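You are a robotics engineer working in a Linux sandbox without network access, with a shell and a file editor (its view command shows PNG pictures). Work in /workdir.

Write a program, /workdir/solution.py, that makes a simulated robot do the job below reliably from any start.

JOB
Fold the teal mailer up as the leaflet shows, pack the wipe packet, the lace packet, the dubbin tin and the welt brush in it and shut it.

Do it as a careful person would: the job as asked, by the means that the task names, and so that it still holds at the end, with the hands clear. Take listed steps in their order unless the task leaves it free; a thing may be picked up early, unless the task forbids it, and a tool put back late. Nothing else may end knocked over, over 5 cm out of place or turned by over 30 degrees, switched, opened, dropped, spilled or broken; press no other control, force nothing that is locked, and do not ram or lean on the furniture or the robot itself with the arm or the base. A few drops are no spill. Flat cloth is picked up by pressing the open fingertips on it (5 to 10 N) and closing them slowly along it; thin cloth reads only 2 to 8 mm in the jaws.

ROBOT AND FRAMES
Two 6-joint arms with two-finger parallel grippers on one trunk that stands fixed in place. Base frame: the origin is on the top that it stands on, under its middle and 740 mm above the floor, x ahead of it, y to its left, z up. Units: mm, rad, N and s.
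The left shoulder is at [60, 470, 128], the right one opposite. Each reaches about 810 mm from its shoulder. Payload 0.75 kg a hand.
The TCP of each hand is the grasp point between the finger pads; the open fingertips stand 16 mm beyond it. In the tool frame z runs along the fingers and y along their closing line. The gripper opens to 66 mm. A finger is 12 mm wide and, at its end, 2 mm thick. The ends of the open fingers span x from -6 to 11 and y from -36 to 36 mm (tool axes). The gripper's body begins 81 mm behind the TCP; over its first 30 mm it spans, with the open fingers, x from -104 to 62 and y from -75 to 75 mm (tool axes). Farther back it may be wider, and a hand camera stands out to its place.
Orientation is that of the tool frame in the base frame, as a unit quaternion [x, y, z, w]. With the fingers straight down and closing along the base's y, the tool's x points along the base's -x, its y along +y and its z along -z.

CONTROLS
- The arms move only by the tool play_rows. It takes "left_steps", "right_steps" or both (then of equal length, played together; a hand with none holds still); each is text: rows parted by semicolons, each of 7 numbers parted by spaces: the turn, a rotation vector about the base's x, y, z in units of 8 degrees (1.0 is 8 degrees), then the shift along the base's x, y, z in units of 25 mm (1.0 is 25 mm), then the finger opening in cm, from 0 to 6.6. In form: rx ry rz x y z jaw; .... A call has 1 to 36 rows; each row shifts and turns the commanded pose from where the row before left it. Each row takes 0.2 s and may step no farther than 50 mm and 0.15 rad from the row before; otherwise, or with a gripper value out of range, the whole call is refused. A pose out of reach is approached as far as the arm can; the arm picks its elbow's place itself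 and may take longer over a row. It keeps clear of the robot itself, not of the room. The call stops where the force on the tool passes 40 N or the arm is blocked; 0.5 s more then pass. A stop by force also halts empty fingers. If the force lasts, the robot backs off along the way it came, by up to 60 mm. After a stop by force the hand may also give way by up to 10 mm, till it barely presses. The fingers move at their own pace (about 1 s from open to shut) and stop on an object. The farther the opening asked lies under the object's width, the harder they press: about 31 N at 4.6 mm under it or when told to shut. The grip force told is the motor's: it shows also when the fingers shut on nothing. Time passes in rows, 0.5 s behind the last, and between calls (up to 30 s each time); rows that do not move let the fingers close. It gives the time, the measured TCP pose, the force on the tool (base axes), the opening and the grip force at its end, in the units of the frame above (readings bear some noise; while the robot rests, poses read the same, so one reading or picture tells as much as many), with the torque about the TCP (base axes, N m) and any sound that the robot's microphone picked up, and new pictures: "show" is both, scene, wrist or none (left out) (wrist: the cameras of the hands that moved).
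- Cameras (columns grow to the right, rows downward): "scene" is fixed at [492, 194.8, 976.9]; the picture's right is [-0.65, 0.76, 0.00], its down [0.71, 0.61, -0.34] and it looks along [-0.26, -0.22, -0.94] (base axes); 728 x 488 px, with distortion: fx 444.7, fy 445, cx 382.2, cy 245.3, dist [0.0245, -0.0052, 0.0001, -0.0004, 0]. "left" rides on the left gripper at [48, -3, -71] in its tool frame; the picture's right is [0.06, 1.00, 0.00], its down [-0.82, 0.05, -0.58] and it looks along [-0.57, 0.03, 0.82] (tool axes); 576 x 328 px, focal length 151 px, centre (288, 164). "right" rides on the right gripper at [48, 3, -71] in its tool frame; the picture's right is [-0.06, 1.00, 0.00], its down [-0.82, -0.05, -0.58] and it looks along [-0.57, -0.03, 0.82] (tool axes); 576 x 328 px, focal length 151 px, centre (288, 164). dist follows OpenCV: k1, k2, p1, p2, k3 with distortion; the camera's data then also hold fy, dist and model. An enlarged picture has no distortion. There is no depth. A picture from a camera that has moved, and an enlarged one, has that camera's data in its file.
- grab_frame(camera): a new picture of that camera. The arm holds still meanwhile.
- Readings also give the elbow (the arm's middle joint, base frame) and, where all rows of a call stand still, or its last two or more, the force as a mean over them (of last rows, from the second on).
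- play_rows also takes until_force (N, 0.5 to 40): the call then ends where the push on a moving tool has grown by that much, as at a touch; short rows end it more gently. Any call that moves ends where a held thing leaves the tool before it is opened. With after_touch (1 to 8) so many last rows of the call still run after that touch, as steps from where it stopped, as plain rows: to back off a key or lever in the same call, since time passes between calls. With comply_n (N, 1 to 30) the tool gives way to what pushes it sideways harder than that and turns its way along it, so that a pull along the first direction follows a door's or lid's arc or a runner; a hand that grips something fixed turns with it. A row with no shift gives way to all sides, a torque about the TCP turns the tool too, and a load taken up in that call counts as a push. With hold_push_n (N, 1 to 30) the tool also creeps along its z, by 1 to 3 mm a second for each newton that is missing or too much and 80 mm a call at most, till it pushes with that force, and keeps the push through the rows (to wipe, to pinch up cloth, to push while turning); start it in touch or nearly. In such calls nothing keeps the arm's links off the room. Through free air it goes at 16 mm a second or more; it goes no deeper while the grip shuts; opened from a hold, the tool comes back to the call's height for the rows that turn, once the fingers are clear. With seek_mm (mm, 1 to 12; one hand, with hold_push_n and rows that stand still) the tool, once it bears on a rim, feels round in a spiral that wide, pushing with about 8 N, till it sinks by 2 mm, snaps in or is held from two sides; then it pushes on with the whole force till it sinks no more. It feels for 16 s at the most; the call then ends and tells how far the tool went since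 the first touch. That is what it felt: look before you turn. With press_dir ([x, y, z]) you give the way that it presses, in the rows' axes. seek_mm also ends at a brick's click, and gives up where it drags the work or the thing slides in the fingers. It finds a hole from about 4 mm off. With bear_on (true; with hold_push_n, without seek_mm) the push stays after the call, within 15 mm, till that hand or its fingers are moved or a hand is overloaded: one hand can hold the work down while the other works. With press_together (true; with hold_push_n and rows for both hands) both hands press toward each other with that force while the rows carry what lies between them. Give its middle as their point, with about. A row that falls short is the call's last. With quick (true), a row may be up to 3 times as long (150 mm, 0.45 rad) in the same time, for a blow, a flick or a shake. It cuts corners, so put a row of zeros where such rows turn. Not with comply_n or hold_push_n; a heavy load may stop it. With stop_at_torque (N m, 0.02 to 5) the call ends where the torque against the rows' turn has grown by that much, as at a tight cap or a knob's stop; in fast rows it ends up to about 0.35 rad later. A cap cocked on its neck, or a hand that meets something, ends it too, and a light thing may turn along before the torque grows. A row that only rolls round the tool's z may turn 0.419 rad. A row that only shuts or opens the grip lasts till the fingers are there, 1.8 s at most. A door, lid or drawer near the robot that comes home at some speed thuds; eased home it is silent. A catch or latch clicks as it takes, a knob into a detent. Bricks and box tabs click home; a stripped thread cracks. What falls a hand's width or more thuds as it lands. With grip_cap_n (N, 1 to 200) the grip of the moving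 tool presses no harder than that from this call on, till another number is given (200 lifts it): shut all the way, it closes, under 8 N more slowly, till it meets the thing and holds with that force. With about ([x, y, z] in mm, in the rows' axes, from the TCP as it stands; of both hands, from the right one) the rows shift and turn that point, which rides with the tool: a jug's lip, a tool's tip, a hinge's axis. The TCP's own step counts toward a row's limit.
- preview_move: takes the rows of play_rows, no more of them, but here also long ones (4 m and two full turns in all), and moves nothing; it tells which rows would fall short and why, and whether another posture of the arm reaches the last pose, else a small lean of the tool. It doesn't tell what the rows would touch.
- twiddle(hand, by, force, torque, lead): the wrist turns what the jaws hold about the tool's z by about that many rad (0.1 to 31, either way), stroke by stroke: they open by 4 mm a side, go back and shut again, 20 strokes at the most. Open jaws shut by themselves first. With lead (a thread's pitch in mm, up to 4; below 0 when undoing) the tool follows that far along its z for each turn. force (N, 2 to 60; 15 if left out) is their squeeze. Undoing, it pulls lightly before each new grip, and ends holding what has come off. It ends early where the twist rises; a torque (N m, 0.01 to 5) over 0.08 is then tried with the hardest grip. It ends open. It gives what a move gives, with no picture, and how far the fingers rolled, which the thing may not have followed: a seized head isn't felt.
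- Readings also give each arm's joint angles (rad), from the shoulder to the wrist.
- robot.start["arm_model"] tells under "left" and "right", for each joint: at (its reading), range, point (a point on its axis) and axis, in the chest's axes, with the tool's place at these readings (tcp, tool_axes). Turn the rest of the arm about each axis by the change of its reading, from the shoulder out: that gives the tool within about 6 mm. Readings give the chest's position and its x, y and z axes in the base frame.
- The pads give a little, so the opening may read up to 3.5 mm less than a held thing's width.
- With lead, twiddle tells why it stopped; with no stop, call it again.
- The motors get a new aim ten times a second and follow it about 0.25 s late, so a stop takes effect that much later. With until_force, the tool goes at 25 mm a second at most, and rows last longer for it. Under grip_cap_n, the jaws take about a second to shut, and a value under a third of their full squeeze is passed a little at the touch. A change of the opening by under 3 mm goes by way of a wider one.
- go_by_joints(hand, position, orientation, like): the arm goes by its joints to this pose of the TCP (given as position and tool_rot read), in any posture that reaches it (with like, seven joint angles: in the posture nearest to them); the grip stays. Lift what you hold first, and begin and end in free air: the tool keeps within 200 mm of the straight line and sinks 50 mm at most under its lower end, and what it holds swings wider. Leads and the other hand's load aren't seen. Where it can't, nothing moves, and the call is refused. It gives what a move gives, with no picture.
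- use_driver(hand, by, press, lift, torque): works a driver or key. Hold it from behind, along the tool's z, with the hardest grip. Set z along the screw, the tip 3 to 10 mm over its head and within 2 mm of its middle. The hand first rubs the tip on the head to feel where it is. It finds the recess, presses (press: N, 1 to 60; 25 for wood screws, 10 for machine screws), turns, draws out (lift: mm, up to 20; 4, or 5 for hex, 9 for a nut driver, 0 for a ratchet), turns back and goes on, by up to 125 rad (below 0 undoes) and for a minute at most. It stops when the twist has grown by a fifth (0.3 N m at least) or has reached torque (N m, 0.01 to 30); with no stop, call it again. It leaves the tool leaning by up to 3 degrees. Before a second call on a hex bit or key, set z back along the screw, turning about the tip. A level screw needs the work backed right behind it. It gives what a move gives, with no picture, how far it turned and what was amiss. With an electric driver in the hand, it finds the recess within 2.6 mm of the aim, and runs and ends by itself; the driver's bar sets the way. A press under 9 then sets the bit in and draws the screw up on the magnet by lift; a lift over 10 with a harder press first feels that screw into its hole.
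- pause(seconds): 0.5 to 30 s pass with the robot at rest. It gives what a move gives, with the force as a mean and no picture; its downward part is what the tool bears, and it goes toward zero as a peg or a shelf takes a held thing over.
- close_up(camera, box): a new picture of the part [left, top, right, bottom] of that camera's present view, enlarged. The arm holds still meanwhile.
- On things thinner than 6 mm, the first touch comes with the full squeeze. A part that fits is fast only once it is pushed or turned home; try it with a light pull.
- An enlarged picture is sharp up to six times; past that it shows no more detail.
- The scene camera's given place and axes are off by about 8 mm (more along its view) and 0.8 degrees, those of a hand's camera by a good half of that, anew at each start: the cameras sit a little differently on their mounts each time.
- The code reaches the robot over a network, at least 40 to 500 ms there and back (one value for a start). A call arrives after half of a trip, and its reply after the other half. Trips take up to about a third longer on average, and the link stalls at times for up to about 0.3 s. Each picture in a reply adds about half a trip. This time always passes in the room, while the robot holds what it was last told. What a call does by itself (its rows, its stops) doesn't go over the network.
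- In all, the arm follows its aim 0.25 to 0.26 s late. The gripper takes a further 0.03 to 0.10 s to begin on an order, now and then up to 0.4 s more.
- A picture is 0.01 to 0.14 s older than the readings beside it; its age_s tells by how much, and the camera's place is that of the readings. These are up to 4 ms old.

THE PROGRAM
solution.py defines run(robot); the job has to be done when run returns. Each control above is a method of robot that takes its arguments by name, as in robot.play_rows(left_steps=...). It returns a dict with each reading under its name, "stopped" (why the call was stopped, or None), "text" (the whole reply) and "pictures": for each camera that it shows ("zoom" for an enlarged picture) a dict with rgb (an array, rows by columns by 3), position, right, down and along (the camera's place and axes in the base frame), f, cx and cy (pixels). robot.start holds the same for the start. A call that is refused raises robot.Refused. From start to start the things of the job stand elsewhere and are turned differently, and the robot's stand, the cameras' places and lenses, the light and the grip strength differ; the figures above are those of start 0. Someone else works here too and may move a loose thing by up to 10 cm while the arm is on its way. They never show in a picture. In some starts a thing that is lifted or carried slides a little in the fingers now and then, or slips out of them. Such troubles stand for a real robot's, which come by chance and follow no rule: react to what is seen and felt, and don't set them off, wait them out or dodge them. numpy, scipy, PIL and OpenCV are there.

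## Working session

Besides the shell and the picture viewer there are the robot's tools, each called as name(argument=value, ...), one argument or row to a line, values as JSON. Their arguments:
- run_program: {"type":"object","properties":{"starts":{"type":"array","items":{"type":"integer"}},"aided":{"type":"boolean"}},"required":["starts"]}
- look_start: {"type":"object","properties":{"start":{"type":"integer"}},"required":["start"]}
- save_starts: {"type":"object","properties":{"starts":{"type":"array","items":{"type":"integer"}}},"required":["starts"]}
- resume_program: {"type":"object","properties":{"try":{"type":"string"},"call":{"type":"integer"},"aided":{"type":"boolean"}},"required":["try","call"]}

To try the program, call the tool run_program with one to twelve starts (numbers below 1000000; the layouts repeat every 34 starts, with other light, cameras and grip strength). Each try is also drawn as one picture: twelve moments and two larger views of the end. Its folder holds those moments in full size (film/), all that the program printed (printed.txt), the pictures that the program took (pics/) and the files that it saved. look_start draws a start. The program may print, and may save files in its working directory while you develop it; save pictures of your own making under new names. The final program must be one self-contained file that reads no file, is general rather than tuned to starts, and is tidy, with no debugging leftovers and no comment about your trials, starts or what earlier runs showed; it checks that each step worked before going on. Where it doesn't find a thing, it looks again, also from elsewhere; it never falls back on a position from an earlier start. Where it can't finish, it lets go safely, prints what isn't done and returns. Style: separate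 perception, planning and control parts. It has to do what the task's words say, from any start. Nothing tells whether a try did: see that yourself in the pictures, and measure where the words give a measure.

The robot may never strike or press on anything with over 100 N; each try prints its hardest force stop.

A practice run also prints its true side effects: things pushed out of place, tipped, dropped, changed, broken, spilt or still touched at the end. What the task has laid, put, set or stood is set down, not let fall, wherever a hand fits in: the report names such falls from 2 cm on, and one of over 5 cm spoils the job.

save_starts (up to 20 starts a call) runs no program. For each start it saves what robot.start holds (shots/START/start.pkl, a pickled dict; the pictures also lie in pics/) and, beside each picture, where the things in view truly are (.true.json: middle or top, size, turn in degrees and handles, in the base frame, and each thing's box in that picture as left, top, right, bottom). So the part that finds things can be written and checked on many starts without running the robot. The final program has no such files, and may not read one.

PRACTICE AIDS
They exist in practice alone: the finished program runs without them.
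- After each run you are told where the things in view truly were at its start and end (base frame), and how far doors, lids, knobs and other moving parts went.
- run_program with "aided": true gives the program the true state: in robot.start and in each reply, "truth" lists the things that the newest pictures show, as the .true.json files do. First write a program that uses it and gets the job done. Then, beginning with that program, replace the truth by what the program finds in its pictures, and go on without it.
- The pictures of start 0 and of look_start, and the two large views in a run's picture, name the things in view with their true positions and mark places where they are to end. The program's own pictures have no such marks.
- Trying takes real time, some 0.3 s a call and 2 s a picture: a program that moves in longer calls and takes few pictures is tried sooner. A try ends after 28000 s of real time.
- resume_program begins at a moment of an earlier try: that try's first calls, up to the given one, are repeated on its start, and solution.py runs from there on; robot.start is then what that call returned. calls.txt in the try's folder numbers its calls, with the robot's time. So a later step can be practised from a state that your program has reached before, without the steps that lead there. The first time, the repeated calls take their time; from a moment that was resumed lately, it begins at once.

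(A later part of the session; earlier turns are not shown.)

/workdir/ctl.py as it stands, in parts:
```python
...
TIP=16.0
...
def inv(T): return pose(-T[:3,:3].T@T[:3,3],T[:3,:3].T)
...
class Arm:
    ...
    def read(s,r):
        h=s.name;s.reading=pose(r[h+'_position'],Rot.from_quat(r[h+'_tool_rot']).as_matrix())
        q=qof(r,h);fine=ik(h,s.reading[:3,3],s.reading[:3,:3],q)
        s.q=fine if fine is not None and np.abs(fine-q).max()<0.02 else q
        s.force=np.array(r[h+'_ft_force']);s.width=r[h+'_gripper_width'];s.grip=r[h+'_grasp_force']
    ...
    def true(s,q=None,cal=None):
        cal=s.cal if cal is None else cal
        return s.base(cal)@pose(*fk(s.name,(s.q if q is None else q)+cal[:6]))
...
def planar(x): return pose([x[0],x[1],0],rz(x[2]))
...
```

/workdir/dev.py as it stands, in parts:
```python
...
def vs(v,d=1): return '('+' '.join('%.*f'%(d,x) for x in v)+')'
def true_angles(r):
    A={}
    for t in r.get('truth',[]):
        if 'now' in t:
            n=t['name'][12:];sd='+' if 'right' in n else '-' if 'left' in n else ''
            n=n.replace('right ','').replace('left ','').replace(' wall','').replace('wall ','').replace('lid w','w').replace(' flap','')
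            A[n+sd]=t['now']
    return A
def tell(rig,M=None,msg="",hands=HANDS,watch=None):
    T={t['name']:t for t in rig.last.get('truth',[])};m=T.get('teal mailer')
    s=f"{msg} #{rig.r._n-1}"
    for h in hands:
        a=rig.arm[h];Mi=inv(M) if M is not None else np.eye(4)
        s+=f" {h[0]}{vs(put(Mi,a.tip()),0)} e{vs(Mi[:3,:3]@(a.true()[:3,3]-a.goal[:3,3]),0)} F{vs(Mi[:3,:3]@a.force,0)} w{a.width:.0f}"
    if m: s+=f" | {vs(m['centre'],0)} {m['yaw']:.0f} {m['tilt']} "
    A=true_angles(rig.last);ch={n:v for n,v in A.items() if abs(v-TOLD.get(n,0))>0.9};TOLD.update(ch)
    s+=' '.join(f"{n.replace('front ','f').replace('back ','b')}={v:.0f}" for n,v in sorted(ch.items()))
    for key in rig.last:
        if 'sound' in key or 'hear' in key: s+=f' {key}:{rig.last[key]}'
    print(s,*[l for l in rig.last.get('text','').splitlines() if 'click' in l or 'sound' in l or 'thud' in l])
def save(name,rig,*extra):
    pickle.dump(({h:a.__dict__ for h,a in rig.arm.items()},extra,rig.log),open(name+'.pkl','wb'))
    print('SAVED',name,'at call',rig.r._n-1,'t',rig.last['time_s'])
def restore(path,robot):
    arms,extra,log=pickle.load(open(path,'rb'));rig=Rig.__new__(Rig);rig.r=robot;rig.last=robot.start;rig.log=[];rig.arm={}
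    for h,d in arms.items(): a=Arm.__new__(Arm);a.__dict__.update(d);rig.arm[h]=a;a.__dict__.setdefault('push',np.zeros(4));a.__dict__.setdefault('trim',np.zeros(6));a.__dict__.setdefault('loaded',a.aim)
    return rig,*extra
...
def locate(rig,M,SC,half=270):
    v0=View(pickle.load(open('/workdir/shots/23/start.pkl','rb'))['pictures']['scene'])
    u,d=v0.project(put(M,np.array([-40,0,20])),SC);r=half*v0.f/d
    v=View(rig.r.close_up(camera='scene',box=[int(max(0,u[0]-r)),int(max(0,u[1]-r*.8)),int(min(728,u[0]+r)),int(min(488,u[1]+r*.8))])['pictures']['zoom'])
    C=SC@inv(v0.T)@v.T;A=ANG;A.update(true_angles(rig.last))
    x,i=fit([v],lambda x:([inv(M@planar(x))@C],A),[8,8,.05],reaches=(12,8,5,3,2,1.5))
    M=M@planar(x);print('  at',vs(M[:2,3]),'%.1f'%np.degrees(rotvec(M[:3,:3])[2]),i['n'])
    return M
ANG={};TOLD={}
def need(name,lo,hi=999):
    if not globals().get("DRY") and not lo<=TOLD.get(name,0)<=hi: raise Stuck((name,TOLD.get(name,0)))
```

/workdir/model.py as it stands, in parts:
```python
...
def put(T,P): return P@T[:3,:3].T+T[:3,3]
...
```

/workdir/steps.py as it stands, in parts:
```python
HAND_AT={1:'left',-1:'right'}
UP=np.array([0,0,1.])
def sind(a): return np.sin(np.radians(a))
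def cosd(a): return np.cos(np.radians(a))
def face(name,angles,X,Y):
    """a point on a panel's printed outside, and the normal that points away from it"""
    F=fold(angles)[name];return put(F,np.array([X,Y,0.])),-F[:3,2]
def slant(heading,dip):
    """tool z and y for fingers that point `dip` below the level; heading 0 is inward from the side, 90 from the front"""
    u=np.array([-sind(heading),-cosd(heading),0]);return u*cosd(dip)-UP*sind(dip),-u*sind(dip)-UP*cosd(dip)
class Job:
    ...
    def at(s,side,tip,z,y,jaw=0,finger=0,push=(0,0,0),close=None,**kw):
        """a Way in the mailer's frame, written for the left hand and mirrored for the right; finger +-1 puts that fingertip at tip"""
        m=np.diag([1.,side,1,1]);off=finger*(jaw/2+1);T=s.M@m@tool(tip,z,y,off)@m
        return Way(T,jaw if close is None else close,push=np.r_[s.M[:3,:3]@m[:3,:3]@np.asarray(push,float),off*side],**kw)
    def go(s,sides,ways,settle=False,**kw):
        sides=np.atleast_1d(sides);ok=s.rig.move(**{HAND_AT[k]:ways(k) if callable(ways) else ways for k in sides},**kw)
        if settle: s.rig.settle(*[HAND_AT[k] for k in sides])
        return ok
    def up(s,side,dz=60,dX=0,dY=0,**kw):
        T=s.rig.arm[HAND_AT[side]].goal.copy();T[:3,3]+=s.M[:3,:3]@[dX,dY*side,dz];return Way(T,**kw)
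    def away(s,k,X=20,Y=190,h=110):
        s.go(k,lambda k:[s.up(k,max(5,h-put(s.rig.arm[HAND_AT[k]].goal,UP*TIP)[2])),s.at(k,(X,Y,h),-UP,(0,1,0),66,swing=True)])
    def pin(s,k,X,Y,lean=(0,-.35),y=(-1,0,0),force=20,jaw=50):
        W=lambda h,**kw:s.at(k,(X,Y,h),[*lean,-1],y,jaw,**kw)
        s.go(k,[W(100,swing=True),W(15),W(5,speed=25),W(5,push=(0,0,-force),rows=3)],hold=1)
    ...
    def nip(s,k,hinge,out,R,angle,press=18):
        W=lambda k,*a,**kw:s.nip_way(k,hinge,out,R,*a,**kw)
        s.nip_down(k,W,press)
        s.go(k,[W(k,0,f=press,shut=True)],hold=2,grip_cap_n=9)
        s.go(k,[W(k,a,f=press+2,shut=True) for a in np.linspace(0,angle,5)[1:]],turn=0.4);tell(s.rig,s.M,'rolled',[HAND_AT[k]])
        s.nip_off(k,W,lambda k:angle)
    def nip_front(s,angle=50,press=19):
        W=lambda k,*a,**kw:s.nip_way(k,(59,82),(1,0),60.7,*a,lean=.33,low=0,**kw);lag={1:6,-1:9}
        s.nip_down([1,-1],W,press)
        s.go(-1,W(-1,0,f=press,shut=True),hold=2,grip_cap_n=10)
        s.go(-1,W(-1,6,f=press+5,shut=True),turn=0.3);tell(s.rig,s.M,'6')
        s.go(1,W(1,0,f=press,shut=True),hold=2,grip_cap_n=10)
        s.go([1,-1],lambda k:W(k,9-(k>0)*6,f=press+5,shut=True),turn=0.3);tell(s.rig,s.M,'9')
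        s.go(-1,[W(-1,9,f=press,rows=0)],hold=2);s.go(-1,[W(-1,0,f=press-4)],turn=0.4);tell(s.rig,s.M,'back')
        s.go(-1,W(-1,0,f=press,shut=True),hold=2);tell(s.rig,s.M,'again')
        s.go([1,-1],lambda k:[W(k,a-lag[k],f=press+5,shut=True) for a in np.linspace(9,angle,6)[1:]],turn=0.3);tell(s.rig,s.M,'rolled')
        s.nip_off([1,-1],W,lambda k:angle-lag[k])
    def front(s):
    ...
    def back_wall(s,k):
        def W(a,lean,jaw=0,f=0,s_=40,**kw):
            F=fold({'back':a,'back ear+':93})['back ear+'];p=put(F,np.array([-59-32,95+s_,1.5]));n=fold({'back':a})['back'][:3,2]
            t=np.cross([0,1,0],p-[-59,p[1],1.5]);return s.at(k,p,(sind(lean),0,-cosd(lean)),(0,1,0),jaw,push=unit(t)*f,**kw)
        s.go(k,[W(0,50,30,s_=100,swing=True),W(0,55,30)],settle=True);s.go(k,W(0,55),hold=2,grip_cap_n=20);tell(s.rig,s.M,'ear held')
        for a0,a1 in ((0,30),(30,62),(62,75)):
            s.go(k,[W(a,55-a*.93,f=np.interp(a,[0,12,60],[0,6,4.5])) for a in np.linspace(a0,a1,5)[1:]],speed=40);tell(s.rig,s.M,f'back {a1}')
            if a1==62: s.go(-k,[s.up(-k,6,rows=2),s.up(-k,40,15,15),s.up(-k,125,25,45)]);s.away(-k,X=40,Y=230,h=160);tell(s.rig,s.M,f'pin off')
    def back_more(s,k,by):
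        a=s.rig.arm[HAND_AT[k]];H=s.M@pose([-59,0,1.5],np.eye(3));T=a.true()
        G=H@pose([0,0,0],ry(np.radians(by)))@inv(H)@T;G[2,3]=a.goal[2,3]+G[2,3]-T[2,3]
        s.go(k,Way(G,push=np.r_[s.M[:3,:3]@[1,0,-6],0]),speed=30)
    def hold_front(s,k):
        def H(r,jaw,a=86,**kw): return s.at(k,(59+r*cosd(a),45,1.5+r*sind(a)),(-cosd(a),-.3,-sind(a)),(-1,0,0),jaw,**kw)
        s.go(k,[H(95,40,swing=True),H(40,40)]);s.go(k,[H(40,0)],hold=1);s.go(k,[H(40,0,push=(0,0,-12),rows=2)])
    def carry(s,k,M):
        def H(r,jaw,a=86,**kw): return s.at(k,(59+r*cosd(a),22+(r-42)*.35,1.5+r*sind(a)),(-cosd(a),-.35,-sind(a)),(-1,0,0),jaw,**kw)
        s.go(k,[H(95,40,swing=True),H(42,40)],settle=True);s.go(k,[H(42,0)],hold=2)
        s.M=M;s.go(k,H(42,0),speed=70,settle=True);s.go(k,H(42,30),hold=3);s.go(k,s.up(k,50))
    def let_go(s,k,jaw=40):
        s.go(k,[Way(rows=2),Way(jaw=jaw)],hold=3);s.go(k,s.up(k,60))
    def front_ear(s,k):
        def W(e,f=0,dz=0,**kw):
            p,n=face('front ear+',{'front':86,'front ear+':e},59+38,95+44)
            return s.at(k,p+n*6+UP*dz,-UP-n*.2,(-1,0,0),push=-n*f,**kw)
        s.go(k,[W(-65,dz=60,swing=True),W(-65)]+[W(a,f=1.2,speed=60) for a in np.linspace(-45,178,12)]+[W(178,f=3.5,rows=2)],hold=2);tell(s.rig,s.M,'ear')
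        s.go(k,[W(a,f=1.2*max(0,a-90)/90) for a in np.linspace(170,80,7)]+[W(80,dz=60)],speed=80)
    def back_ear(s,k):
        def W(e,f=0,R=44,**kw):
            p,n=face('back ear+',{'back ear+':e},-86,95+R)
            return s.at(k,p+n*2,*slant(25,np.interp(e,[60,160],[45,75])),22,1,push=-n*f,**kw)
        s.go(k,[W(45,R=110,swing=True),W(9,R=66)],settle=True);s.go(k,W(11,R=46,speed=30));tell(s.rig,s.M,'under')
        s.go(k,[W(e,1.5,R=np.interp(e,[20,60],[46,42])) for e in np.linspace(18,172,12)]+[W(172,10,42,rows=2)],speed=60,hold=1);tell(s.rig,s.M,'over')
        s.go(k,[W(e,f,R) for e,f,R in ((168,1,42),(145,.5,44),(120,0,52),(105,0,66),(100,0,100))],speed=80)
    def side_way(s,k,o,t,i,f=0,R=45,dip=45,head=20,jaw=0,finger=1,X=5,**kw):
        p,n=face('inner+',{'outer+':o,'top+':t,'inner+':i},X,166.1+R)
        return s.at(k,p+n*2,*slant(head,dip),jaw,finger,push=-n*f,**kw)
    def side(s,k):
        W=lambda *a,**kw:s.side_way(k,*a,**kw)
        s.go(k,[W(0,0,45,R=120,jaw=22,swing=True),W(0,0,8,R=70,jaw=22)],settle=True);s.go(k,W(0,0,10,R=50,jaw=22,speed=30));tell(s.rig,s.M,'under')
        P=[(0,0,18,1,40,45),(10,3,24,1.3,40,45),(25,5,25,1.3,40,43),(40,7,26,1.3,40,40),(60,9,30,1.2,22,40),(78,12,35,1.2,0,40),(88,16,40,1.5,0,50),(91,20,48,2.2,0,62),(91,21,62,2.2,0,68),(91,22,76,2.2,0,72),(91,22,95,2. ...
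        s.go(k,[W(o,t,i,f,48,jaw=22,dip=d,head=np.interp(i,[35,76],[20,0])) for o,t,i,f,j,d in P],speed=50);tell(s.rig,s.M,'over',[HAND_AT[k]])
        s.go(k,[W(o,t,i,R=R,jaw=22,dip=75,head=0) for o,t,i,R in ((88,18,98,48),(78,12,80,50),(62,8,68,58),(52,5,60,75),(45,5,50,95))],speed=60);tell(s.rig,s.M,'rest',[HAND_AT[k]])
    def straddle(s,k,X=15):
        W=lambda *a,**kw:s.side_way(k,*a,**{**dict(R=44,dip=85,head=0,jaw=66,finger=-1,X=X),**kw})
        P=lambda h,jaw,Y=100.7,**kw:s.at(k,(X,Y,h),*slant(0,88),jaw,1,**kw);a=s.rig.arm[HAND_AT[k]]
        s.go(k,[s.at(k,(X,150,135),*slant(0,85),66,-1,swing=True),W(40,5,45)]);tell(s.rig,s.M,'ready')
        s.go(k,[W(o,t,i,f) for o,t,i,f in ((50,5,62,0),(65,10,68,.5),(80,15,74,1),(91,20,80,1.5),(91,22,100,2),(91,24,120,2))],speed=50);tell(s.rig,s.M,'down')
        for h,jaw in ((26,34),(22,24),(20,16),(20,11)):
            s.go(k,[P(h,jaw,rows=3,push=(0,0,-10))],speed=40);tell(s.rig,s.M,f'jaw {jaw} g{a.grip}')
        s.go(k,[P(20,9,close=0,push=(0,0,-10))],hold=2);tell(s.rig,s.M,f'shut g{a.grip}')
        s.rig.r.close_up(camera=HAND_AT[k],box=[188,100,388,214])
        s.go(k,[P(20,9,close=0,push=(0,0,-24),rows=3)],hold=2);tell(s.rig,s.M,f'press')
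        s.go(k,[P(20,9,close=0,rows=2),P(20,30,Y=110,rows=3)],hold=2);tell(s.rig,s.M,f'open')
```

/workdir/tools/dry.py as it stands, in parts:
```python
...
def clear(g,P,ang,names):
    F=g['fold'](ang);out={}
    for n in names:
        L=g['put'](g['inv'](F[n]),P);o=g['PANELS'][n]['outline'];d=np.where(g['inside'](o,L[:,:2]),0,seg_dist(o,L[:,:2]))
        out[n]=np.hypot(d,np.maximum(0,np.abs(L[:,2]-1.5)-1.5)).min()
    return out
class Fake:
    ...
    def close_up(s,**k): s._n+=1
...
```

resume_program(
  try="033_start23",
  call=138,
  aided=true,
)

```text
start 23: the program ran to its end; ended at 455 s after 46 calls; force stops 0; side effects: kit mailer left back ear is still touched; picture: runs/037_start23/film.png
truly, at the start (base frame, mm): teal mailer middle [228.0, 7.0, 2.0], turned 88.0 degrees; wipe packet middle [173.0, 325.0, 9.0], turned 32.0 degrees; teal mailer inside top [224.0, 7.0, 3.0], turned 88.0 degrees; lace packet middle [69.0, 249.0, 9.0], turned -11.0 degrees; dubbin tin middle [171.0, -372.0, 9.0], turned -29.0 degrees; welt brush middle [247.0, -301.0, 10.0], turned 85.0 degrees; teal mailer left front ear middle [313.0, -117.0, 2.0], turned to -0.0 degrees (shut 90.0, open 0.0); teal mailer right front ear middle [320.0, 125.0, 2.0], turned to -0.0 degrees (shut 90.0, open 0.0); teal mailer left inner wall middle [222.0, -190.0, 2.0], turned to 0.0 degrees (shut 90.0, open 0.0); teal mailer front wall middle [317.0, 4.0, 2.0], turned to 0.0 degrees (shut 90.0, open 0.0); teal mailer left wall top middle [223.0, -156.0, 2.0], turned to 0.0 degrees (shut 90.0, open 0.0); teal mailer left outer wall middle [224.0, -122.0, 2.0], turned to -0.0 degrees (shut 90.0, open 0.0); teal mailer right outer wall middle [232.0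, 135.0, 2.0], turned to -0.0 degrees (shut 90.0, open 0.0); teal mailer right wall top middle [233.0, 169.0, 2.0], turned to 0.0 degrees (shut 90.0, open 0.0); teal mailer right inner wall middle [234.0, 203.0, 2.0], turned to 0.0 degrees (shut 90.0, open 0.0); teal mailer right back ear middle [143.0, 130.0, 2.0], turned to 0.0 degrees (shut 90.0, open 0.0)
truly, at the end (base frame, mm): teal mailer middle [347.0, 0.0, 2.0], turned 98.0 degrees; wipe packet middle [173.0, 325.0, 9.0], turned 32.0 degrees; teal mailer inside top [343.0, 0.0, 3.0], turned 98.0 degrees; lace packet middle [69.0, 249.0, 9.0], turned -11.0 degrees; welt brush middle [247.0, -301.0, 10.0], turned 85.0 degrees; teal mailer left back ear middle [327.0, -102.0, 32.0], turned to 82.6 degrees (shut 90.0, open 0.0); teal mailer left front ear middle [395.0, -87.0, 33.0], turned to 94.3 degrees (shut 90.0, open 0.0); teal mailer left outer wall middle [365.0, -127.0, 2.0], turned to 0.8 degrees (shut 90.0, open 0.0); teal mailer right inner wall middle [332.0, 108.0, 67.0], turned to 75.7 degrees (shut 90.0, open 0.0); teal mailer left wall top middle [370.0, -161.0, 2.0], turned to -0.1 degrees (shut 90.0, open 0.0); teal mailer right lid wing middle [268.0, 100.0, 121.0], turned to 0.3 degrees (shut 90.0, open 0.0); teal mailer right wall top middle [328.0, 135.0, 53.0], turned to 32.1 degrees (shut 90.0, open 0.0); teal mailer left lid wing middle [299.0, -117.0, 121.0], turned to 0.5 degrees (shut 90.0, open 0.0); teal mailer right front ear middle [368.0, 100.0, 33.0], turned to 88.9 degrees (shut 90.0, open 0.0); teal mailer right outer wall middle [331.0, 117.0, 26.0], turned to 51.7 degrees (shut 90.0, open 0.0); teal mailer right back ear middle [300.0, 90.0, 32.0], turned to 89.1 degrees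 (shut 90.0, open 0.0)
truly, parts that move: teal mailer left front ear turns from 90 (shut) to 0 (open) degrees: -0 at the start, -0 to 94.5 on the way, 94.3 at the end; teal mailer right front ear turns from 90 (shut) to 0 (open) degrees: -0 at the start, -0 to 90 on the way, 88.9 at the end; teal mailer left inner wall turns from 90 (shut) to 0 (open) degrees: 0 at the start, 0 to 20.6 on the way, 20.5 at the end; teal mailer front wall turns from 90 (shut) to 0 (open) degrees: 0 at the start, 0 to 86 on the way, 85.5 at the end; teal mailer left wall top turns from 90 (shut) to 0 (open) degrees: 0 at the start, -0.1 to 0 on the way, -0.1 at the end; teal mailer left outer wall turns from 90 (shut) to 0 (open) degrees: -0 at the start, -0 to 0.8 on the way, 0.8 at the end; teal mailer right outer wall turns from 90 (shut) to 0 (open) degrees: -0 at the start, -0 to 90.5 on the way, 51.7 at the end; teal mailer right wall top turns from 90 (shut) to 0 (open) degrees: 0 at the start, 0 to 59.6 on the way, 32.1 at the end
```

```bash
cd /workdir && ./lg | tail -n +8
```

```text
ear held #23 l(-15 43 3) e(-1 1 -2) F(1 -2 21) w40 r(-91 -94 41) e(0 -1 -1) F(0 2 0) w2 | (337 0 2) 92 0 bear-=90
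back 30 #24 l(-11 44 3) e(3 2 -2) F(2 -3 18) w40 r(-57 -97 51) e(10 -4 -1) F(-5 0 -4) w2 | (343 2 2) 95 0 back=28
back 62 #25 l(-11 44 3) e(3 2 -2) F(2 -2 20) w40 r(-30 -97 50) e(8 -4 1) F(-5 -2 2) w2 | (343 2 2) 95 0 back=57 bear+=91 bear-=86
pin off #27 l(42 231 157) e(2 1 -3) F(4 -3 1) w66 r(-23 -102 50) e(16 -9 2) F(-3 -3 1) w3 | (351 -2 2) 95 0 
back 75 #28 l(42 231 157) e(2 1 -3) F(4 -4 1) w66 r(-13 -101 46) e(15 -8 3) F(-2 -2 6) w2 | (351 -1 2) 95 0 back=68
  at (350.5 -2.7) 5.0 199
more #30 r(-19 -98 33) e(2 -0 2) F(-3 -2 8) w2 | (351 -1 2) 95 0 back=90 bear-=84
  at (350.3 -2.8) 5.2 118
more #32 r(-18 -99 33) e(1 -1 0) F(5 6 7) w2 | (351 -1 2) 95 0 bear-=84
  at (350.2 -2.7) 5.2 128
more #34 r(-19 -99 34) e(0 0 -0) F(4 5 7) w2 | (351 -2 2) 95 0 back=88
  at (350.1 -2.8) 5.3 125
SAVED d at call 35 t 431.1
ready #36 l(4 187 85) e(-1 0 -2) F(1 -1 1) w66 r(-19 -99 34) e(0 0 -0) F(3 5 6) w2 | (351 -2 2) 95 0 
down #37 l(6 95 37) e(1 -5 5) F(3 -9 4) w66 r(-19 -99 34) e(0 -0 -0) F(2 4 5) w2 | (350 -1 2) 96 0 bear+=89 inner+=121 outer+=85
jaw 34 g1.8 #38 l(3 86 16) e(-2 3 -10) F(-2 4 2) w33 r(-19 -98 34) e(1 0 -0) F(2 3 4) w2 | (347 1 2) 98 0 bear-=81 fear+=90 inner+=139 outer+=90
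jaw 24 g12.4 #39 l(3 91 11) e(-1 3 -11) F(2 -4 0) w20 r(-19 -99 34) e(1 -0 -0) F(2 3 4) w2 | (348 0 2) 98 0 bear+=90 bear-=82 inner+=130
  !! stopped in row 3 (left hand): the held thing left the tool; the commanded pose is now the measured one []
jaw 16 g0.9 #40 l(2 94 10) e(0 0 0) F(-0 -2 1) w16 r(-19 -99 34) e(0 0 0) F(-1 0 -0) w2 | (347 0 2) 98 0 inner+=124
jaw 11 g10.5 #41 l(2 96 12) e(-3 2 -8) F(3 -5 0) w12 r(-20 -97 35) e(-2 2 1) F(-0 0 1) w2 | (346 2 3) 98 1 inner+=125
shut g21.9 #42 l(2 98 12) e(-3 2 -9) F(3 -5 -0) w8 r(-20 -97 35) e(-2 2 1) F(-1 1 2) w2 | (346 2 3) 98 1 inner+=121
press #44 l(1 98 9) e(-4 3 -11) F(3 -5 14) w8 r(-20 -97 35) e(-2 2 1) F(-1 1 1) w2 | (345 2 2) 98 0 inner+=120 top+=60
open #45 l(8 92 24) e(2 -2 3) F(0 -0 -1) w30 r(-20 -97 35) e(-1 2 1) F(-1 1 0) w2 | (347 1 2) 97 0 inner+=113 outer+=89 top+=45
end #46 l(8 93 103) e(2 -1 3) F(1 -0 -2) w30 r(-19 -98 35) e(-0 1 1) F(-1 -0 1) w2 | (347 0 2) 98 0 fear+=89 inner+=76 outer+=52 top+=32
```

```bash
cd /workdir
python3 - <<'E'
s=open('steps.py').read()
s=s.replace("    def nip_front(",'''    def nip_side(s,k,angle=50,press=18):
        out=np.array([0,1.,0])
        def W(a,dz=0,f=0,c=0,shut=False,lift=0,**kw):
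            a=a-2-lift;e=out*cosd(a)+UP*sind(a);n=out*sind(a)-UP*cosd(a);w=66-max(a,0)/25
            return s.at(k,(0,157.4+c,3+dz+lift*1.15),n,e,w,-1,push=-UP*f,close=55 if shut else 66,**kw)
        s.go(k,[W(0,90,c=4,lift=3,swing=True),W(0,12,c=4,lift=3),W(0,5,c=4,lift=3,speed=25)],settle=True)
        s.go(k,[W(0,0,3,c=4,lift=3,speed=15),W(0,0,3,c=-1.5,lift=3,speed=10)]);tell(s.rig,s.M,'edge',[HAND_AT[k]])
        s.go(k,[W(0,0,press,c=-1.5,rows=3)]);tell(s.rig,s.M,'down',[HAND_AT[k]])
        s.go(k,[W(0,0,press,c=-1.5,shut=True)],hold=2,grip_cap_n=9);tell(s.rig,s.M,'shut',[HAND_AT[k]])
        s.go(k,[W(a,0,press+2,c=-1.5,shut=True) for a in np.linspace(0,angle,5)[1:]],turn=0.4);tell(s.rig,s.M,'rolled',[HAND_AT[k]])
        s.go(k,[W(angle,1,c=-1.5,shut=True,rows=2),W(angle,3),W(angle,4,c=3)],hold=2,grip_cap_n=200)
        s.go(k,[W(angle,14,c=5),W(angle/2,70,c=5)])
    def nip_front(''')
a=s.index("    def side(s,k)");b=s.index("    def straddle(")
s=s[:a]+'''    def side(s,k):
        W=lambda *a,**kw:s.side_way(k,*a,**kw)
        s.go(k,[W(0,45,0,R=120,jaw=22,swing=True),W(0,7,0,R=70,jaw=22)],settle=True);s.go(k,W(0,9,0,R=50,jaw=22,speed=30));tell(s.rig,s.M,'under')
        P=[(0,18,0,1,45),(10,24,3,1.3,45),(25,26,5,1.3,43),(40,28,5,1.3,40),(60,32,6,1.2,40),(78,38,6,1.2,40),(88,48,7,1.5,50),(91,60,8,2.2,62),(91,75,9,2.2,68),(91,90,10,2.2,72),(91,98,20,3,76),(91,100,40,3.5,78)]
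        s.go(k,[W(o,t,i,f,46,jaw=22,dip=d,head=np.interp(t,[38,80],[20,0])) for o,t,i,f,d in P],speed=50);tell(s.rig,s.M,'over',[HAND_AT[k]])
        s.go(k,[W(o,t,i,R=R,jaw=22,dip=75,head=0) for o,t,i,R in ((88,92,25,48),(78,75,18,50),(62,60,14,58),(52,52,10,75),(45,45,5,95))],speed=60);tell(s.rig,s.M,'rest',[HAND_AT[k]])
    def straddle(s,k,X=15):
        W=lambda *a,**kw:s.side_way(k,*a,**{**dict(R=42,dip=85,head=0,jaw=66,finger=-1,X=X),**kw})
        P=lambda h,jaw,Y=100.7,**kw:s.at(k,(X,Y,h),*slant(0,88),jaw,1,**kw);a=s.rig.arm[HAND_AT[k]]
        s.go(k,[s.at(k,(X,150,135),*slant(0,85),66,-1,swing=True),W(40,40,8)]);tell(s.rig,s.M,'ready')
        s.go(k,[W(o,t,i,f) for o,t,i,f in ((50,52,12,0),(65,62,15,.5),(80,75,18,1),(91,88,22,1.5),(91,95,35,2.5),(91,95,55,3))],speed=50);tell(s.rig,s.M,'down')
        for h,jaw in ((24,26),(22,16),(22,11)):
            s.go(k,[P(h,jaw,rows=3,push=(0,0,-3))],speed=40);tell(s.rig,s.M,f'jaw {jaw} g{a.grip}')
        s.go(k,[P(22,9,close=0,push=(0,0,-3))],hold=2);tell(s.rig,s.M,f'shut g{a.grip}')
        s.rig.r.close_up(camera=HAND_AT[k],box=[188,100,388,214])
        s.go(k,[P(22,9,close=0,push=(0,0,-22),rows=3)],hold=2);tell(s.rig,s.M,f'press')
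        s.go(k,[P(22,9,close=0,rows=2),P(22,30,Y=110,rows=3)],hold=2);tell(s.rig,s.M,f'open')
'''
open('steps.py','w').write(s)
s=open('dev.py').read()
s=s.replace("    T={t['name']:t for t in rig.last.get('truth',[])};m=T.get('teal mailer')","    T={t['name']:t for t in rig.last.get('truth',[])};m=T.get('teal mailer')\n    if MUTE: TOLD.update(true_angles(rig.last));return").replace("ANG={};TOLD={}","ANG={};TOLD={};MUTE=[]")
s=s.replace("M=M@planar(x);print('  at'","M=M@planar(x)\n    if not MUTE: print('  at'")
open('dev.py','w').write(s)
E
cat > e.py <<'E'
@quiet
def run(robot):
    rig,M,SC=restore('/workdir/runs/008_start23/cal.pkl',robot);J=Job(rig,M)
    def loc(): ANG.update(TOLD);J.M=locate(rig,J.M,SC)
    J.away([1,-1],Y=230)
    for k,t in ((1,'+'),(-1,'-')):
        loc();J.nip_side(k);J.away(k,Y=230);tell(rig,J.M,'nipped',[]);need('top'+t,12)
    MUTE.append(1)
    for k in (1,-1): loc();J.nip(k,(-86,95),(0,1),54.4,50);J.away(k,Y=230)
    for k in (1,-1): loc();J.pin(-k,-25,25,force=16);J.back_ear(k);J.away([1,-1],Y=230)
    loc();J.nip_front();J.away([1,-1],Y=230);tell(rig);need('front',12)
    loc();J.front();J.away([1,-1],Y=230);tell(rig);need('front',75)
    for k in (1,-1): loc();J.hold_front(-k);J.front_ear(k);J.let_go(-k);J.away([1,-1],Y=230);tell(rig)
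    MUTE.clear();print(TOLD)
    loc();save('b',rig,J.M,SC)
    for k in (1,-1): J.pin(-k,-10,36,(0,-.3),force=15);J.side(k);J.away([1,-1],Y=250,h=160);loc()
    save('c',rig,J.M,SC)
    J.carry(-1,planar([338,0,-.05]));J.away(-1,X=-60,Y=230,h=160);loc()
    J.pin(1,-14,42,(-.05,-.05),(-1,1,0),force=16,jaw=40);loc()
    J.back_wall(-1);need('back',50)
    for _ in range(2):
        loc();a=true_angles(rig.last).get('back',80)
        if abs(a-88)>1: J.back_more(-1,87-a);tell(rig,J.M,'more',['right'])
    loc();save('d',rig,J.M,SC)
    J.straddle(1,X=5)
    J.go(1,J.up(1,80));tell(rig,J.M,'end')
E
./mk runs/008_start23/cal.pkl | awk '{for(i=1;i<=NF;i++) if($i=="gap" && $(i+1)<15) print}'
```

```text
over t=227 gap 5 low 32 45 mast 144 l q4<1.0 q3,5=0.1,1.0 r q4<0.7 q3,5=0.1,2.7 
rest t=231 gap 14 low 79 45 mast 144 l q4<1.1 q3,5=0.1,0.9 r q4<0.7 q3,5=0.1,2.7 
over t=253 gap 11 low 45 32 mast 151 l q4<0.7 q3,5=0.1,2.5 r q4<0.9 q3,5=0.1,1.1 
```

```bash
cd /workdir && sed -i 's/J.pin(-k,-10,36,(0,-.3),force=15)/J.pin(-k,-36,46,(0,-.3),force=15,jaw=40)/' e.py && ./mk runs/008_start23/cal.pkl | awk '{for(i=1;i<=NF;i++) if($i=="gap" && $(i+1)<18) print}'
```

```text
over t=77 gap 17 low 30 44 mast 97 l q4<0.8 q3,5=0.2,0.6 r q4<0.6 q3,5=0.1,2.7 
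over t=227 gap 16 low 32 45 mast 121 l q4<1.0 q3,5=0.1,1.0 r q4<0.6 q3,5=0.1,2.7 
back 62 t=290 gap 17 low 52 87 mast 171 l q4<1.2 q3,5=0.0,1.7 r q4<1.2 q3,5=0.0,1.0 
pin off t=295 gap 16 low 55 96 mast 252 l q4<1.6 q3,5=-0.1,0.6 r q4<1.2 q3,5=0.0,1.0 
```

resume_program(
  try="008_start23",
  call=9,
  aided=true,
)

```text
start 23: the program ran to its end; ended at 62 s after 14 calls; force stops 0; side effects: none; picture: runs/038_start23/film.png
truly, at the start (base frame, mm): teal mailer middle [228.0, 7.0, 2.0], turned 88.0 degrees; wipe packet middle [173.0, 325.0, 9.0], turned 32.0 degrees; teal mailer inside top [224.0, 7.0, 3.0], turned 88.0 degrees; lace packet middle [69.0, 249.0, 9.0], turned -11.0 degrees; dubbin tin middle [171.0, -372.0, 9.0], turned -29.0 degrees; welt brush middle [247.0, -301.0, 10.0], turned 85.0 degrees; teal mailer left front ear middle [313.0, -117.0, 2.0], turned to -0.0 degrees (shut 90.0, open 0.0); teal mailer right front ear middle [320.0, 125.0, 2.0], turned to -0.0 degrees (shut 90.0, open 0.0); teal mailer left inner wall middle [222.0, -190.0, 2.0], turned to 0.0 degrees (shut 90.0, open 0.0); teal mailer front wall middle [317.0, 4.0, 2.0], turned to 0.0 degrees (shut 90.0, open 0.0); teal mailer left wall top middle [223.0, -156.0, 2.0], turned to 0.0 degrees (shut 90.0, open 0.0); teal mailer left outer wall middle [224.0, -122.0, 2.0], turned to -0.0 degrees (shut 90.0, open 0.0); teal mailer right outer wall middle [232.0, 135.0, 2.0], turned to -0.0 degrees (shut 90.0, open 0.0); teal mailer right wall top middle [233.0, 169.0, 2.0], turned to 0.0 degrees (shut 90.0, open 0.0); teal mailer right inner wall middle [234.0, 203.0, 2.0], turned to 0.0 degrees (shut 90.0, open 0.0); teal mailer right back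 ear middle [143.0, 130.0, 2.0], turned to 0.0 degrees (shut 90.0, open 0.0)
truly, at the end (base frame, mm): teal mailer middle [227.0, 2.0, 2.0], turned 88.0 degrees; wipe packet middle [173.0, 325.0, 9.0], turned 32.0 degrees; teal mailer inside top [223.0, 2.0, 3.0], turned 88.0 degrees; lace packet middle [69.0, 249.0, 9.0], turned -11.0 degrees; dubbin tin middle [171.0, -372.0, 9.0], turned -29.0 degrees; welt brush middle [247.0, -301.0, 10.0], turned 85.0 degrees; teal mailer right inner wall middle [234.0, 195.0, 13.0], turned to 22.0 degrees (shut 90.0, open 0.0); teal mailer left inner wall middle [220.0, -194.0, 2.0], turned to -0.0 degrees (shut 90.0, open 0.0); teal mailer left wall top middle [221.0, -161.0, 2.0], turned to -0.0 degrees (shut 90.0, open 0.0); teal mailer right wall top middle [233.0, 164.0, 2.0], turned to 0.0 degrees (shut 90.0, open 0.0); teal mailer left outer wall middle [222.0, -127.0, 2.0], turned to 0.0 degrees (shut 90.0, open 0.0); teal mailer right outer wall middle [232.0, 131.0, 2.0], turned to -0.0 degrees (shut 90.0, open 0.0); teal mailer left front ear middle [311.0, -123.0, 2.0], turned to 0.0 degrees (shut 90.0, open 0.0); teal mailer right front ear middle [320.0, 119.0, 2.0], turned to 0.0 degrees (shut 90.0, open 0.0); teal mailer left back ear middle [135.0, -116.0, 2.0], turned to 0.0 degrees (shut 90.0, open 0.0); teal mailer right back ear middle [143.0, 126.0, 2.0], turned to 0.0 degrees (shut 90.0, open 0.0)
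truly, parts that move: teal mailer left front ear turns from 90 (shut) to 0 (open) degrees: -0 at the start, -0 to -0 on the way, 0 at the end; teal mailer right front ear turns from 90 (shut) to 0 (open) degrees: -0 at the start, -0 to -0 on the way, 0 at the end; teal mailer left inner wall turns from 90 (shut) to 0 (open) degrees: 0 at the start, 0 to 0 on the way, -0 at the end; teal mailer front wall turns from 90 (shut) to 0 (open) degrees: 0 at the start, 0 to 0 on the way, 0 at the end; teal mailer left wall top turns from 90 (shut) to 0 (open) degrees: 0 at the start, 0 to 0 on the way, -0 at the end; teal mailer left outer wall turns from 90 (shut) to 0 (open) degrees: -0 at the start, -0 to -0 on the way, 0 at the end; teal mailer right outer wall turns from 90 (shut) to 0 (open) degrees: -0 at the start, -0.1 to -0 on the way, -0 at the end; teal mailer right wall top turns from 90 (shut) to 0 (open) degrees: 0 at the start, 0 to 0.8 on the way, 0 at the end
```

```bash
cd /workdir && ./lg
```

```text
runs/038_start23
  at (227.5 5.5) -1.8 404
edge #8 l(-1 196 3) e(-1 6 -1) F(-4 9 13) w66 | (228 7 2) 88 0 
down #9 l(-1 196 2) e(-1 6 0) F(-5 10 25) w65 | (228 7 2) 88 0 
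shut #10 l(-1 194 2) e(-1 4 0) F(-3 7 28) w61 | (228 6 2) 88 0 
rolled #11 l(-1 182 25) e(-0 4 -2) F(-3 11 28) w57 | (228 5 2) 88 0 inner+=50
nipped #14 | (227 2 2) 88 0 inner+=22
  File "solution.py", line 527, in run
    loc();J.nip_side(k);J.away(k,Y=230);tell(rig,J.M,'nipped',[]);need('top'+t,12)
  File "solution.py", line 519, in need
    if not globals().get("DRY") and not lo<=TOLD.get(name,0)<=hi: raise Stuck((name,TOLD.get(name,0)))
<run_path>.Stuck: ('top+', 0)
```

```bash
cd /workdir && python3 - <<'E'
s=open('steps.py').read()
a=s.index("    def nip_side(");b=s.index("    def nip_front(")
s=s[:a]+'''    def nip_side(s,k,angle=50,press=18):
        out=np.array([0,1.,0]);arm=s.rig.arm[HAND_AT[k]]
        def W(a,dz=0,f=0,c=0,shut=False,lift=0,w=66,on=-1,**kw):
            a=a-2-lift;e=out*cosd(a)+UP*sind(a);n=out*sind(a)-UP*cosd(a);w=w-max(a,0)/14
            return s.at(k,np.array([0,157.4+c,3+dz+lift*1.15])+e*(w+2)*(on>0),n,e,w,on,push=-UP*f,close=57 if shut else 66,**kw)
        def T(m): tell(s.rig,s.M,m,[HAND_AT[k]]);print('     ',arm.width,*[vs(put(inv(s.M)@arm.true(),np.array([0,f*arm.width/2,TIP]))[1:]) for f in (-k,k)])
        s.go(k,[W(0,90,c=3.5,swing=True),W(0,12,c=3.5),W(0,5,c=3.5,speed=25)],settle=True)
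        s.go(k,[W(0,0,c=3.5,speed=15),W(0,0,12,c=3.5,rows=2)]);T('down')
        s.go(k,[W(0,0,12,c=3.5,w=63,shut=True)],hold=2,grip_cap_n=9);T('shut')
        s.go(k,[W(0,0,12,c=9,w=57,lift=2.5,on=1,shut=True,rows=2)],hold=1);T('lift')
        s.go(k,[W(0,0,12,c=-1,lift=2.5,on=1,rows=2)],hold=2);T('open')
        s.go(k,[W(0,0,press,c=-1,rows=2)]);T('down')
        s.go(k,[W(0,0,press,c=-1,shut=True)],hold=2);T('shut')
        s.go(k,[W(a,0,press+2,c=-1,shut=True) for a in np.linspace(0,angle,5)[1:]],turn=0.4);T('rolled')
        s.go(k,[W(angle,1,c=-1,shut=True,rows=2),W(angle,3),W(angle,4,c=3)],hold=2,grip_cap_n=200)
        s.go(k,[W(angle,14,c=5),W(angle/2,70,c=5)])
'''+s[b:]
open('steps.py','w').write(s)
E
./mk runs/008_start23/cal.pkl | head -16 | grep -v gap
```

```text
      66.0 (161.9 3.0) (227.9 0.7)
      57.0 (164.9 2.9) (221.9 0.9)
      57.0 (167.4 5.8) (224.2 1.3)
      66.0 (157.4 5.8) (223.2 0.6)
      66.0 (157.4 3.0) (223.4 0.7)
      57.0 (161.9 2.8) (218.9 0.8)
      57.0 (158.9 5.8) (197.1 48.2)
```

resume_program(
  try="008_start23",
  call=9,
  aided=true,
)

```text
start 23: the program ran to its end; ended at 63 s after 13 calls; force stops 0; side effects: none; picture: runs/039_start23/film.png
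truly, at the start (base frame, mm): teal mailer middle [228.0, 7.0, 2.0], turned 88.0 degrees; wipe packet middle [173.0, 325.0, 9.0], turned 32.0 degrees; teal mailer inside top [224.0, 7.0, 3.0], turned 88.0 degrees; lace packet middle [69.0, 249.0, 9.0], turned -11.0 degrees; dubbin tin middle [171.0, -372.0, 9.0], turned -29.0 degrees; welt brush middle [247.0, -301.0, 10.0], turned 85.0 degrees; teal mailer left front ear middle [313.0, -117.0, 2.0], turned to -0.0 degrees (shut 90.0, open 0.0); teal mailer right front ear middle [320.0, 125.0, 2.0], turned to -0.0 degrees (shut 90.0, open 0.0); teal mailer left inner wall middle [222.0, -190.0, 2.0], turned to 0.0 degrees (shut 90.0, open 0.0); teal mailer front wall middle [317.0, 4.0, 2.0], turned to 0.0 degrees (shut 90.0, open 0.0); teal mailer left wall top middle [223.0, -156.0, 2.0], turned to 0.0 degrees (shut 90.0, open 0.0); teal mailer left outer wall middle [224.0, -122.0, 2.0], turned to -0.0 degrees (shut 90.0, open 0.0); teal mailer right outer wall middle [232.0, 135.0, 2.0], turned to -0.0 degrees (shut 90.0, open 0.0); teal mailer right wall top middle [233.0, 169.0, 2.0], turned to 0.0 degrees (shut 90.0, open 0.0); teal mailer right inner wall middle [234.0, 203.0, 2.0], turned to 0.0 degrees (shut 90.0, open 0.0); teal mailer right back ear middle [143.0, 130.0, 2.0], turned to 0.0 degrees (shut 90.0, open 0.0)
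truly, at the end (base frame, mm): teal mailer middle [227.0, 1.0, 2.0], turned 88.0 degrees; wipe packet middle [173.0, 325.0, 9.0], turned 32.0 degrees; teal mailer inside top [223.0, 1.0, 3.0], turned 88.0 degrees; lace packet middle [69.0, 249.0, 9.0], turned -11.0 degrees; dubbin tin middle [171.0, -372.0, 9.0], turned -29.0 degrees; welt brush middle [247.0, -301.0, 10.0], turned 85.0 degrees; teal mailer right inner wall middle [234.0, 195.0, 13.0], turned to 22.2 degrees (shut 90.0, open 0.0); teal mailer left inner wall middle [220.0, -195.0, 2.0], turned to -0.0 degrees (shut 90.0, open 0.0); teal mailer left wall top middle [221.0, -162.0, 2.0], turned to -0.0 degrees (shut 90.0, open 0.0); teal mailer right wall top middle [232.0, 164.0, 2.0], turned to -0.1 degrees (shut 90.0, open 0.0); teal mailer left outer wall middle [222.0, -128.0, 2.0], turned to 0.0 degrees (shut 90.0, open 0.0); teal mailer right outer wall middle [231.0, 130.0, 2.0], turned to 0.0 degrees (shut 90.0, open 0.0); teal mailer left front ear middle [310.0, -123.0, 2.0], turned to 0.0 degrees (shut 90.0, open 0.0); teal mailer right front ear middle [319.0, 119.0, 2.0], turned to -0.0 degrees (shut 90.0, open 0.0); teal mailer left back ear middle [134.0, -117.0, 2.0], turned to 0.0 degrees (shut 90.0, open 0.0); teal mailer right back ear middle [143.0, 125.0, 2.0], turned to 0.0 degrees (shut 90.0, open 0.0)
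truly, parts that move: teal mailer left front ear turns from 90 (shut) to 0 (open) degrees: -0 at the start, -0 to -0 on the way, 0 at the end; teal mailer right front ear turns from 90 (shut) to 0 (open) degrees: -0 at the start, -0 to -0 on the way, -0 at the end; teal mailer left inner wall turns from 90 (shut) to 0 (open) degrees: 0 at the start, 0 to 0 on the way, -0 at the end; teal mailer front wall turns from 90 (shut) to 0 (open) degrees: 0 at the start, 0 to 0 on the way, 0 at the end; teal mailer left wall top turns from 90 (shut) to 0 (open) degrees: 0 at the start, 0 to 0 on the way, -0 at the end; teal mailer left outer wall turns from 90 (shut) to 0 (open) degrees: -0 at the start, -0 to -0 on the way, 0 at the end; teal mailer right outer wall turns from 90 (shut) to 0 (open) degrees: -0 at the start, -0.2 to -0 on the way, 0 at the end; teal mailer right wall top turns from 90 (shut) to 0 (open) degrees: 0 at the start, -0.1 to 3.8 on the way, -0.1 at the end
```

```bash
cd /workdir && ./lg
```

```text
runs/039_start23
  at (227.5 5.5) -1.8 404
down #4 l(-1 196 2) e(-1 1 -0) F(1 -3 19) w66 | (228 7 2) 88 0 
      66.0 (162.7 2.6) (228.7 0.8)
shut #5 l(-1 194 2) e(-1 1 0) F(-3 2 15) w61 | (228 7 2) 88 0 
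      61.3 (163.5 2.8) (224.8 1.0)
lift #6 l(-1 197 3) e(-1 1 -1) F(3 -3 5) w57 | (228 7 2) 88 0 
      57.3 (167.9 5.0) (225.1 0.4)
open #7 l(-1 193 2) e(-1 2 -1) F(-2 5 18) w66 | (228 7 2) 88 0 
      66.2 (159.5 4.9) (225.5 0.1)
down #8 l(-1 193 2) e(-1 2 -0) F(-3 6 23) w66 | (228 7 2) 88 0 top+=1
      65.6 (159.8 2.5) (225.4 0.7)
shut #9 l(-1 192 2) e(-1 2 -0) F(-2 4 25) w65 | (228 7 2) 88 0 
      64.7 (159.8 2.6) (224.5 1.0)
rolled #10 l(-1 180 26) e(-1 2 -1) F(-2 9 28) w60 | (228 6 2) 88 0 inner+=50 top+=4
      59.8 (160.1 3.5) (200.6 47.6)
nipped #13 | (227 1 2) 88 0 inner+=22 top+=-0
  File "solution.py", line 531, in run
    loc();J.nip_side(k);J.away(k,Y=230);tell(rig,J.M,'nipped',[]);need('top'+t,12)
  File "solution.py", line 523, in need
    if not globals().get("DRY") and not lo<=TOLD.get(name,0)<=hi: raise Stuck((name,TOLD.get(name,0)))
<run_path>.Stuck: ('top+', -0.1)
```

```bash
cd /workdir
python3 - <<'E'
s=open('steps.py').read()
a=s.index("    def nip_side(");b=s.index("    def nip_front(")
s=s[:a]+s[b:]
a=s.index("    def carry(");b=s.index("    def let_go(")
s=s[:a]+'''    def front_way(s,k,r,jaw,a=86,dz=0,**kw): return s.at(k,(59+r*cosd(a),22+(r-42)*.35,1.5+r*sind(a)+dz),(-cosd(a),-.35,-sind(a)),(-1,0,0),jaw,**kw)
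    def take_front(s,k):
        s.go(k,[s.front_way(k,95,40,swing=True),s.front_way(k,42,40)],settle=True);s.go(k,[s.front_way(k,42,0)],hold=2)
    def leave_front(s,k): s.go(k,s.front_way(k,42,30),hold=3);s.go(k,s.up(k,50))
    def carry(s,k,M):
        s.take_front(k);s.M=M;s.go(k,s.front_way(k,42,0),speed=70,settle=True);s.leave_front(k)
'''+s[b:]
a=s.index("    def side(s,k)");b=s.index("    def straddle(")
s=s[:a]+'''    def side(s,k):
        def W(o,t,i,R,f=0,dip=33,head=12,**kw):
            p,n=face('inner+',{'outer+':o,'top+':t,'inner+':i},0,166.1+R);z,y=slant(head,dip)
            return s.at(k,p+n*4,z,np.cross(z,y)*ROLL,0,push=-n*f,**kw)
        s.take_front(-k);s.go(-k,s.front_way(-k,42,0,dz=30),speed=60);tell(s.rig,s.M,'lifted',[HAND_AT[-k]])
        s.go(k,[W(35,0,0,110,swing=True),W(6,0,0,78)],settle=True);s.go(k,W(7,0,0,46,speed=40));tell(s.rig,s.M,'under',[HAND_AT[k]])
        s.go(-k,s.front_way(-k,42,0),speed=60);s.leave_front(-k);s.pin(-k,-30,46,(0,-.3),force=17,jaw=40);tell(s.rig,s.M,'pinned')
        for P in ([(15,2,2,46,1.5,33),(28,3,3,46,1.5,31),(42,3,3,44,1.5,28),(56,4,4,38,1.5,25),(70,4,4,28,1.5,22),(82,4,4,26,1.5,22),(90,6,4,26,3,24)],[(91,15,9,26,5,30),(91,30,10,26,5,38),(91,45,10,26,5,46)],[(91,60,10,26,5,54),(91,75,10,26,4.5,62),(91,90,10,26,4.5,68),(91,100,12,26,5,72)],[(91,102,25,26,6,75)]):
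            s.go(k,[W(*p) for p in P],speed=50);tell(s.rig,s.M,'roll',[HAND_AT[k]])
        s.go(k,[W(o,t,i,R,0,d) for o,t,i,R,d in ((88,92,15,28,72),(78,75,10,32,65),(62,60,6,40,55),(52,52,4,55,50),(42,42,2,90,50))],speed=60);tell(s.rig,s.M,'rest',[HAND_AT[k]])
'''+s[b:]
s=s.replace("UP=np.array([0,0,1.])","UP=np.array([0,0,1.]);ROLL=1")
open('steps.py','w').write(s)
s=open('e.py').read()
a=s.index("    for k,t in ((1,'+')");b=s.index("    MUTE.append(1)")
s=s[:a]+s[b:]
s=s.replace("for k in (1,-1): J.pin(-k,-36,46,(0,-.3),force=15,jaw=40);J.side(k);J.away([1,-1],Y=250,h=160);loc()","for k in (1,-1): J.side(k);J.away([1,-1],Y=250,h=160);loc();need('top'+' +-'[k],30)")
open('e.py','w').write(s)
E
./mk runs/008_start23/cal.pkl | grep -A9 lifted | head -10
```

```text
lifted t=185 gap 153 low 158 80 mast 220 l q4<1.2 q3,5=-0.1,0.8 r q4<1.2 q3,5=0.2,2.5 
under t=192 gap 159 low 9 111 mast 220 l q4<1.2 q3,5=1.4,-2.7 r q4<1.0 q3,5=0.2,2.5 
pinned t=199 gap 232 low 9 45 mast 127 l q4<1.0 q3,5=1.4,-2.7 r q4<1.0 q3,5=0.1,2.7 
roll t=204 gap 116 low 19 45 mast 127 l q4<1.1 q3,5=1.6,-2.4 r q4<0.6 q3,5=0.1,2.7 
roll t=205 gap 94 low 89 45 mast 127 l q4<0.9 q3,5=1.0,-1.7 r q4<0.6 q3,5=0.1,2.7 
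roll t=207 gap 51 low 95 45 mast 127 l q4<0.8 q3,5=0.2,-0.9 r q4<0.6 q3,5=0.1,2.7 
roll t=208 gap 40 low 90 45 mast 127 l q4<0.9 q3,5=0.2,-0.9 r q4<0.6 q3,5=0.1,2.7 
rest t=212 gap 55 low 99 45 mast 127 l q4<0.9 q3,5=0.7,-1.6 r q4<0.6 q3,5=0.1,2.7 
lifted t=224 gap 167 low 80 71 mast 127 l q4<1.4 q3,5=0.2,2.4 r q4<1.4 q3,5=-0.0,0.9 
under t=231 gap 187 low 111 9 mast 224 l q4<1.0 q3,5=0.2,2.4 r q4<1.3 q3,5=1.6,-2.8 
```

```bash
cd /workdir && sed -i 's/def W(o,t,i,R,f=0,dip=33,head=12/def W(o,t,i,R,f=0,dip=36,head=12/; s/(15,2,2,46,1.5,33),(28,3,3,46,1.5,31)/(15,2,2,46,1.5,35),(28,3,3,46,1.5,32)/' steps.py && ./mk
```

```text
(no output)
```

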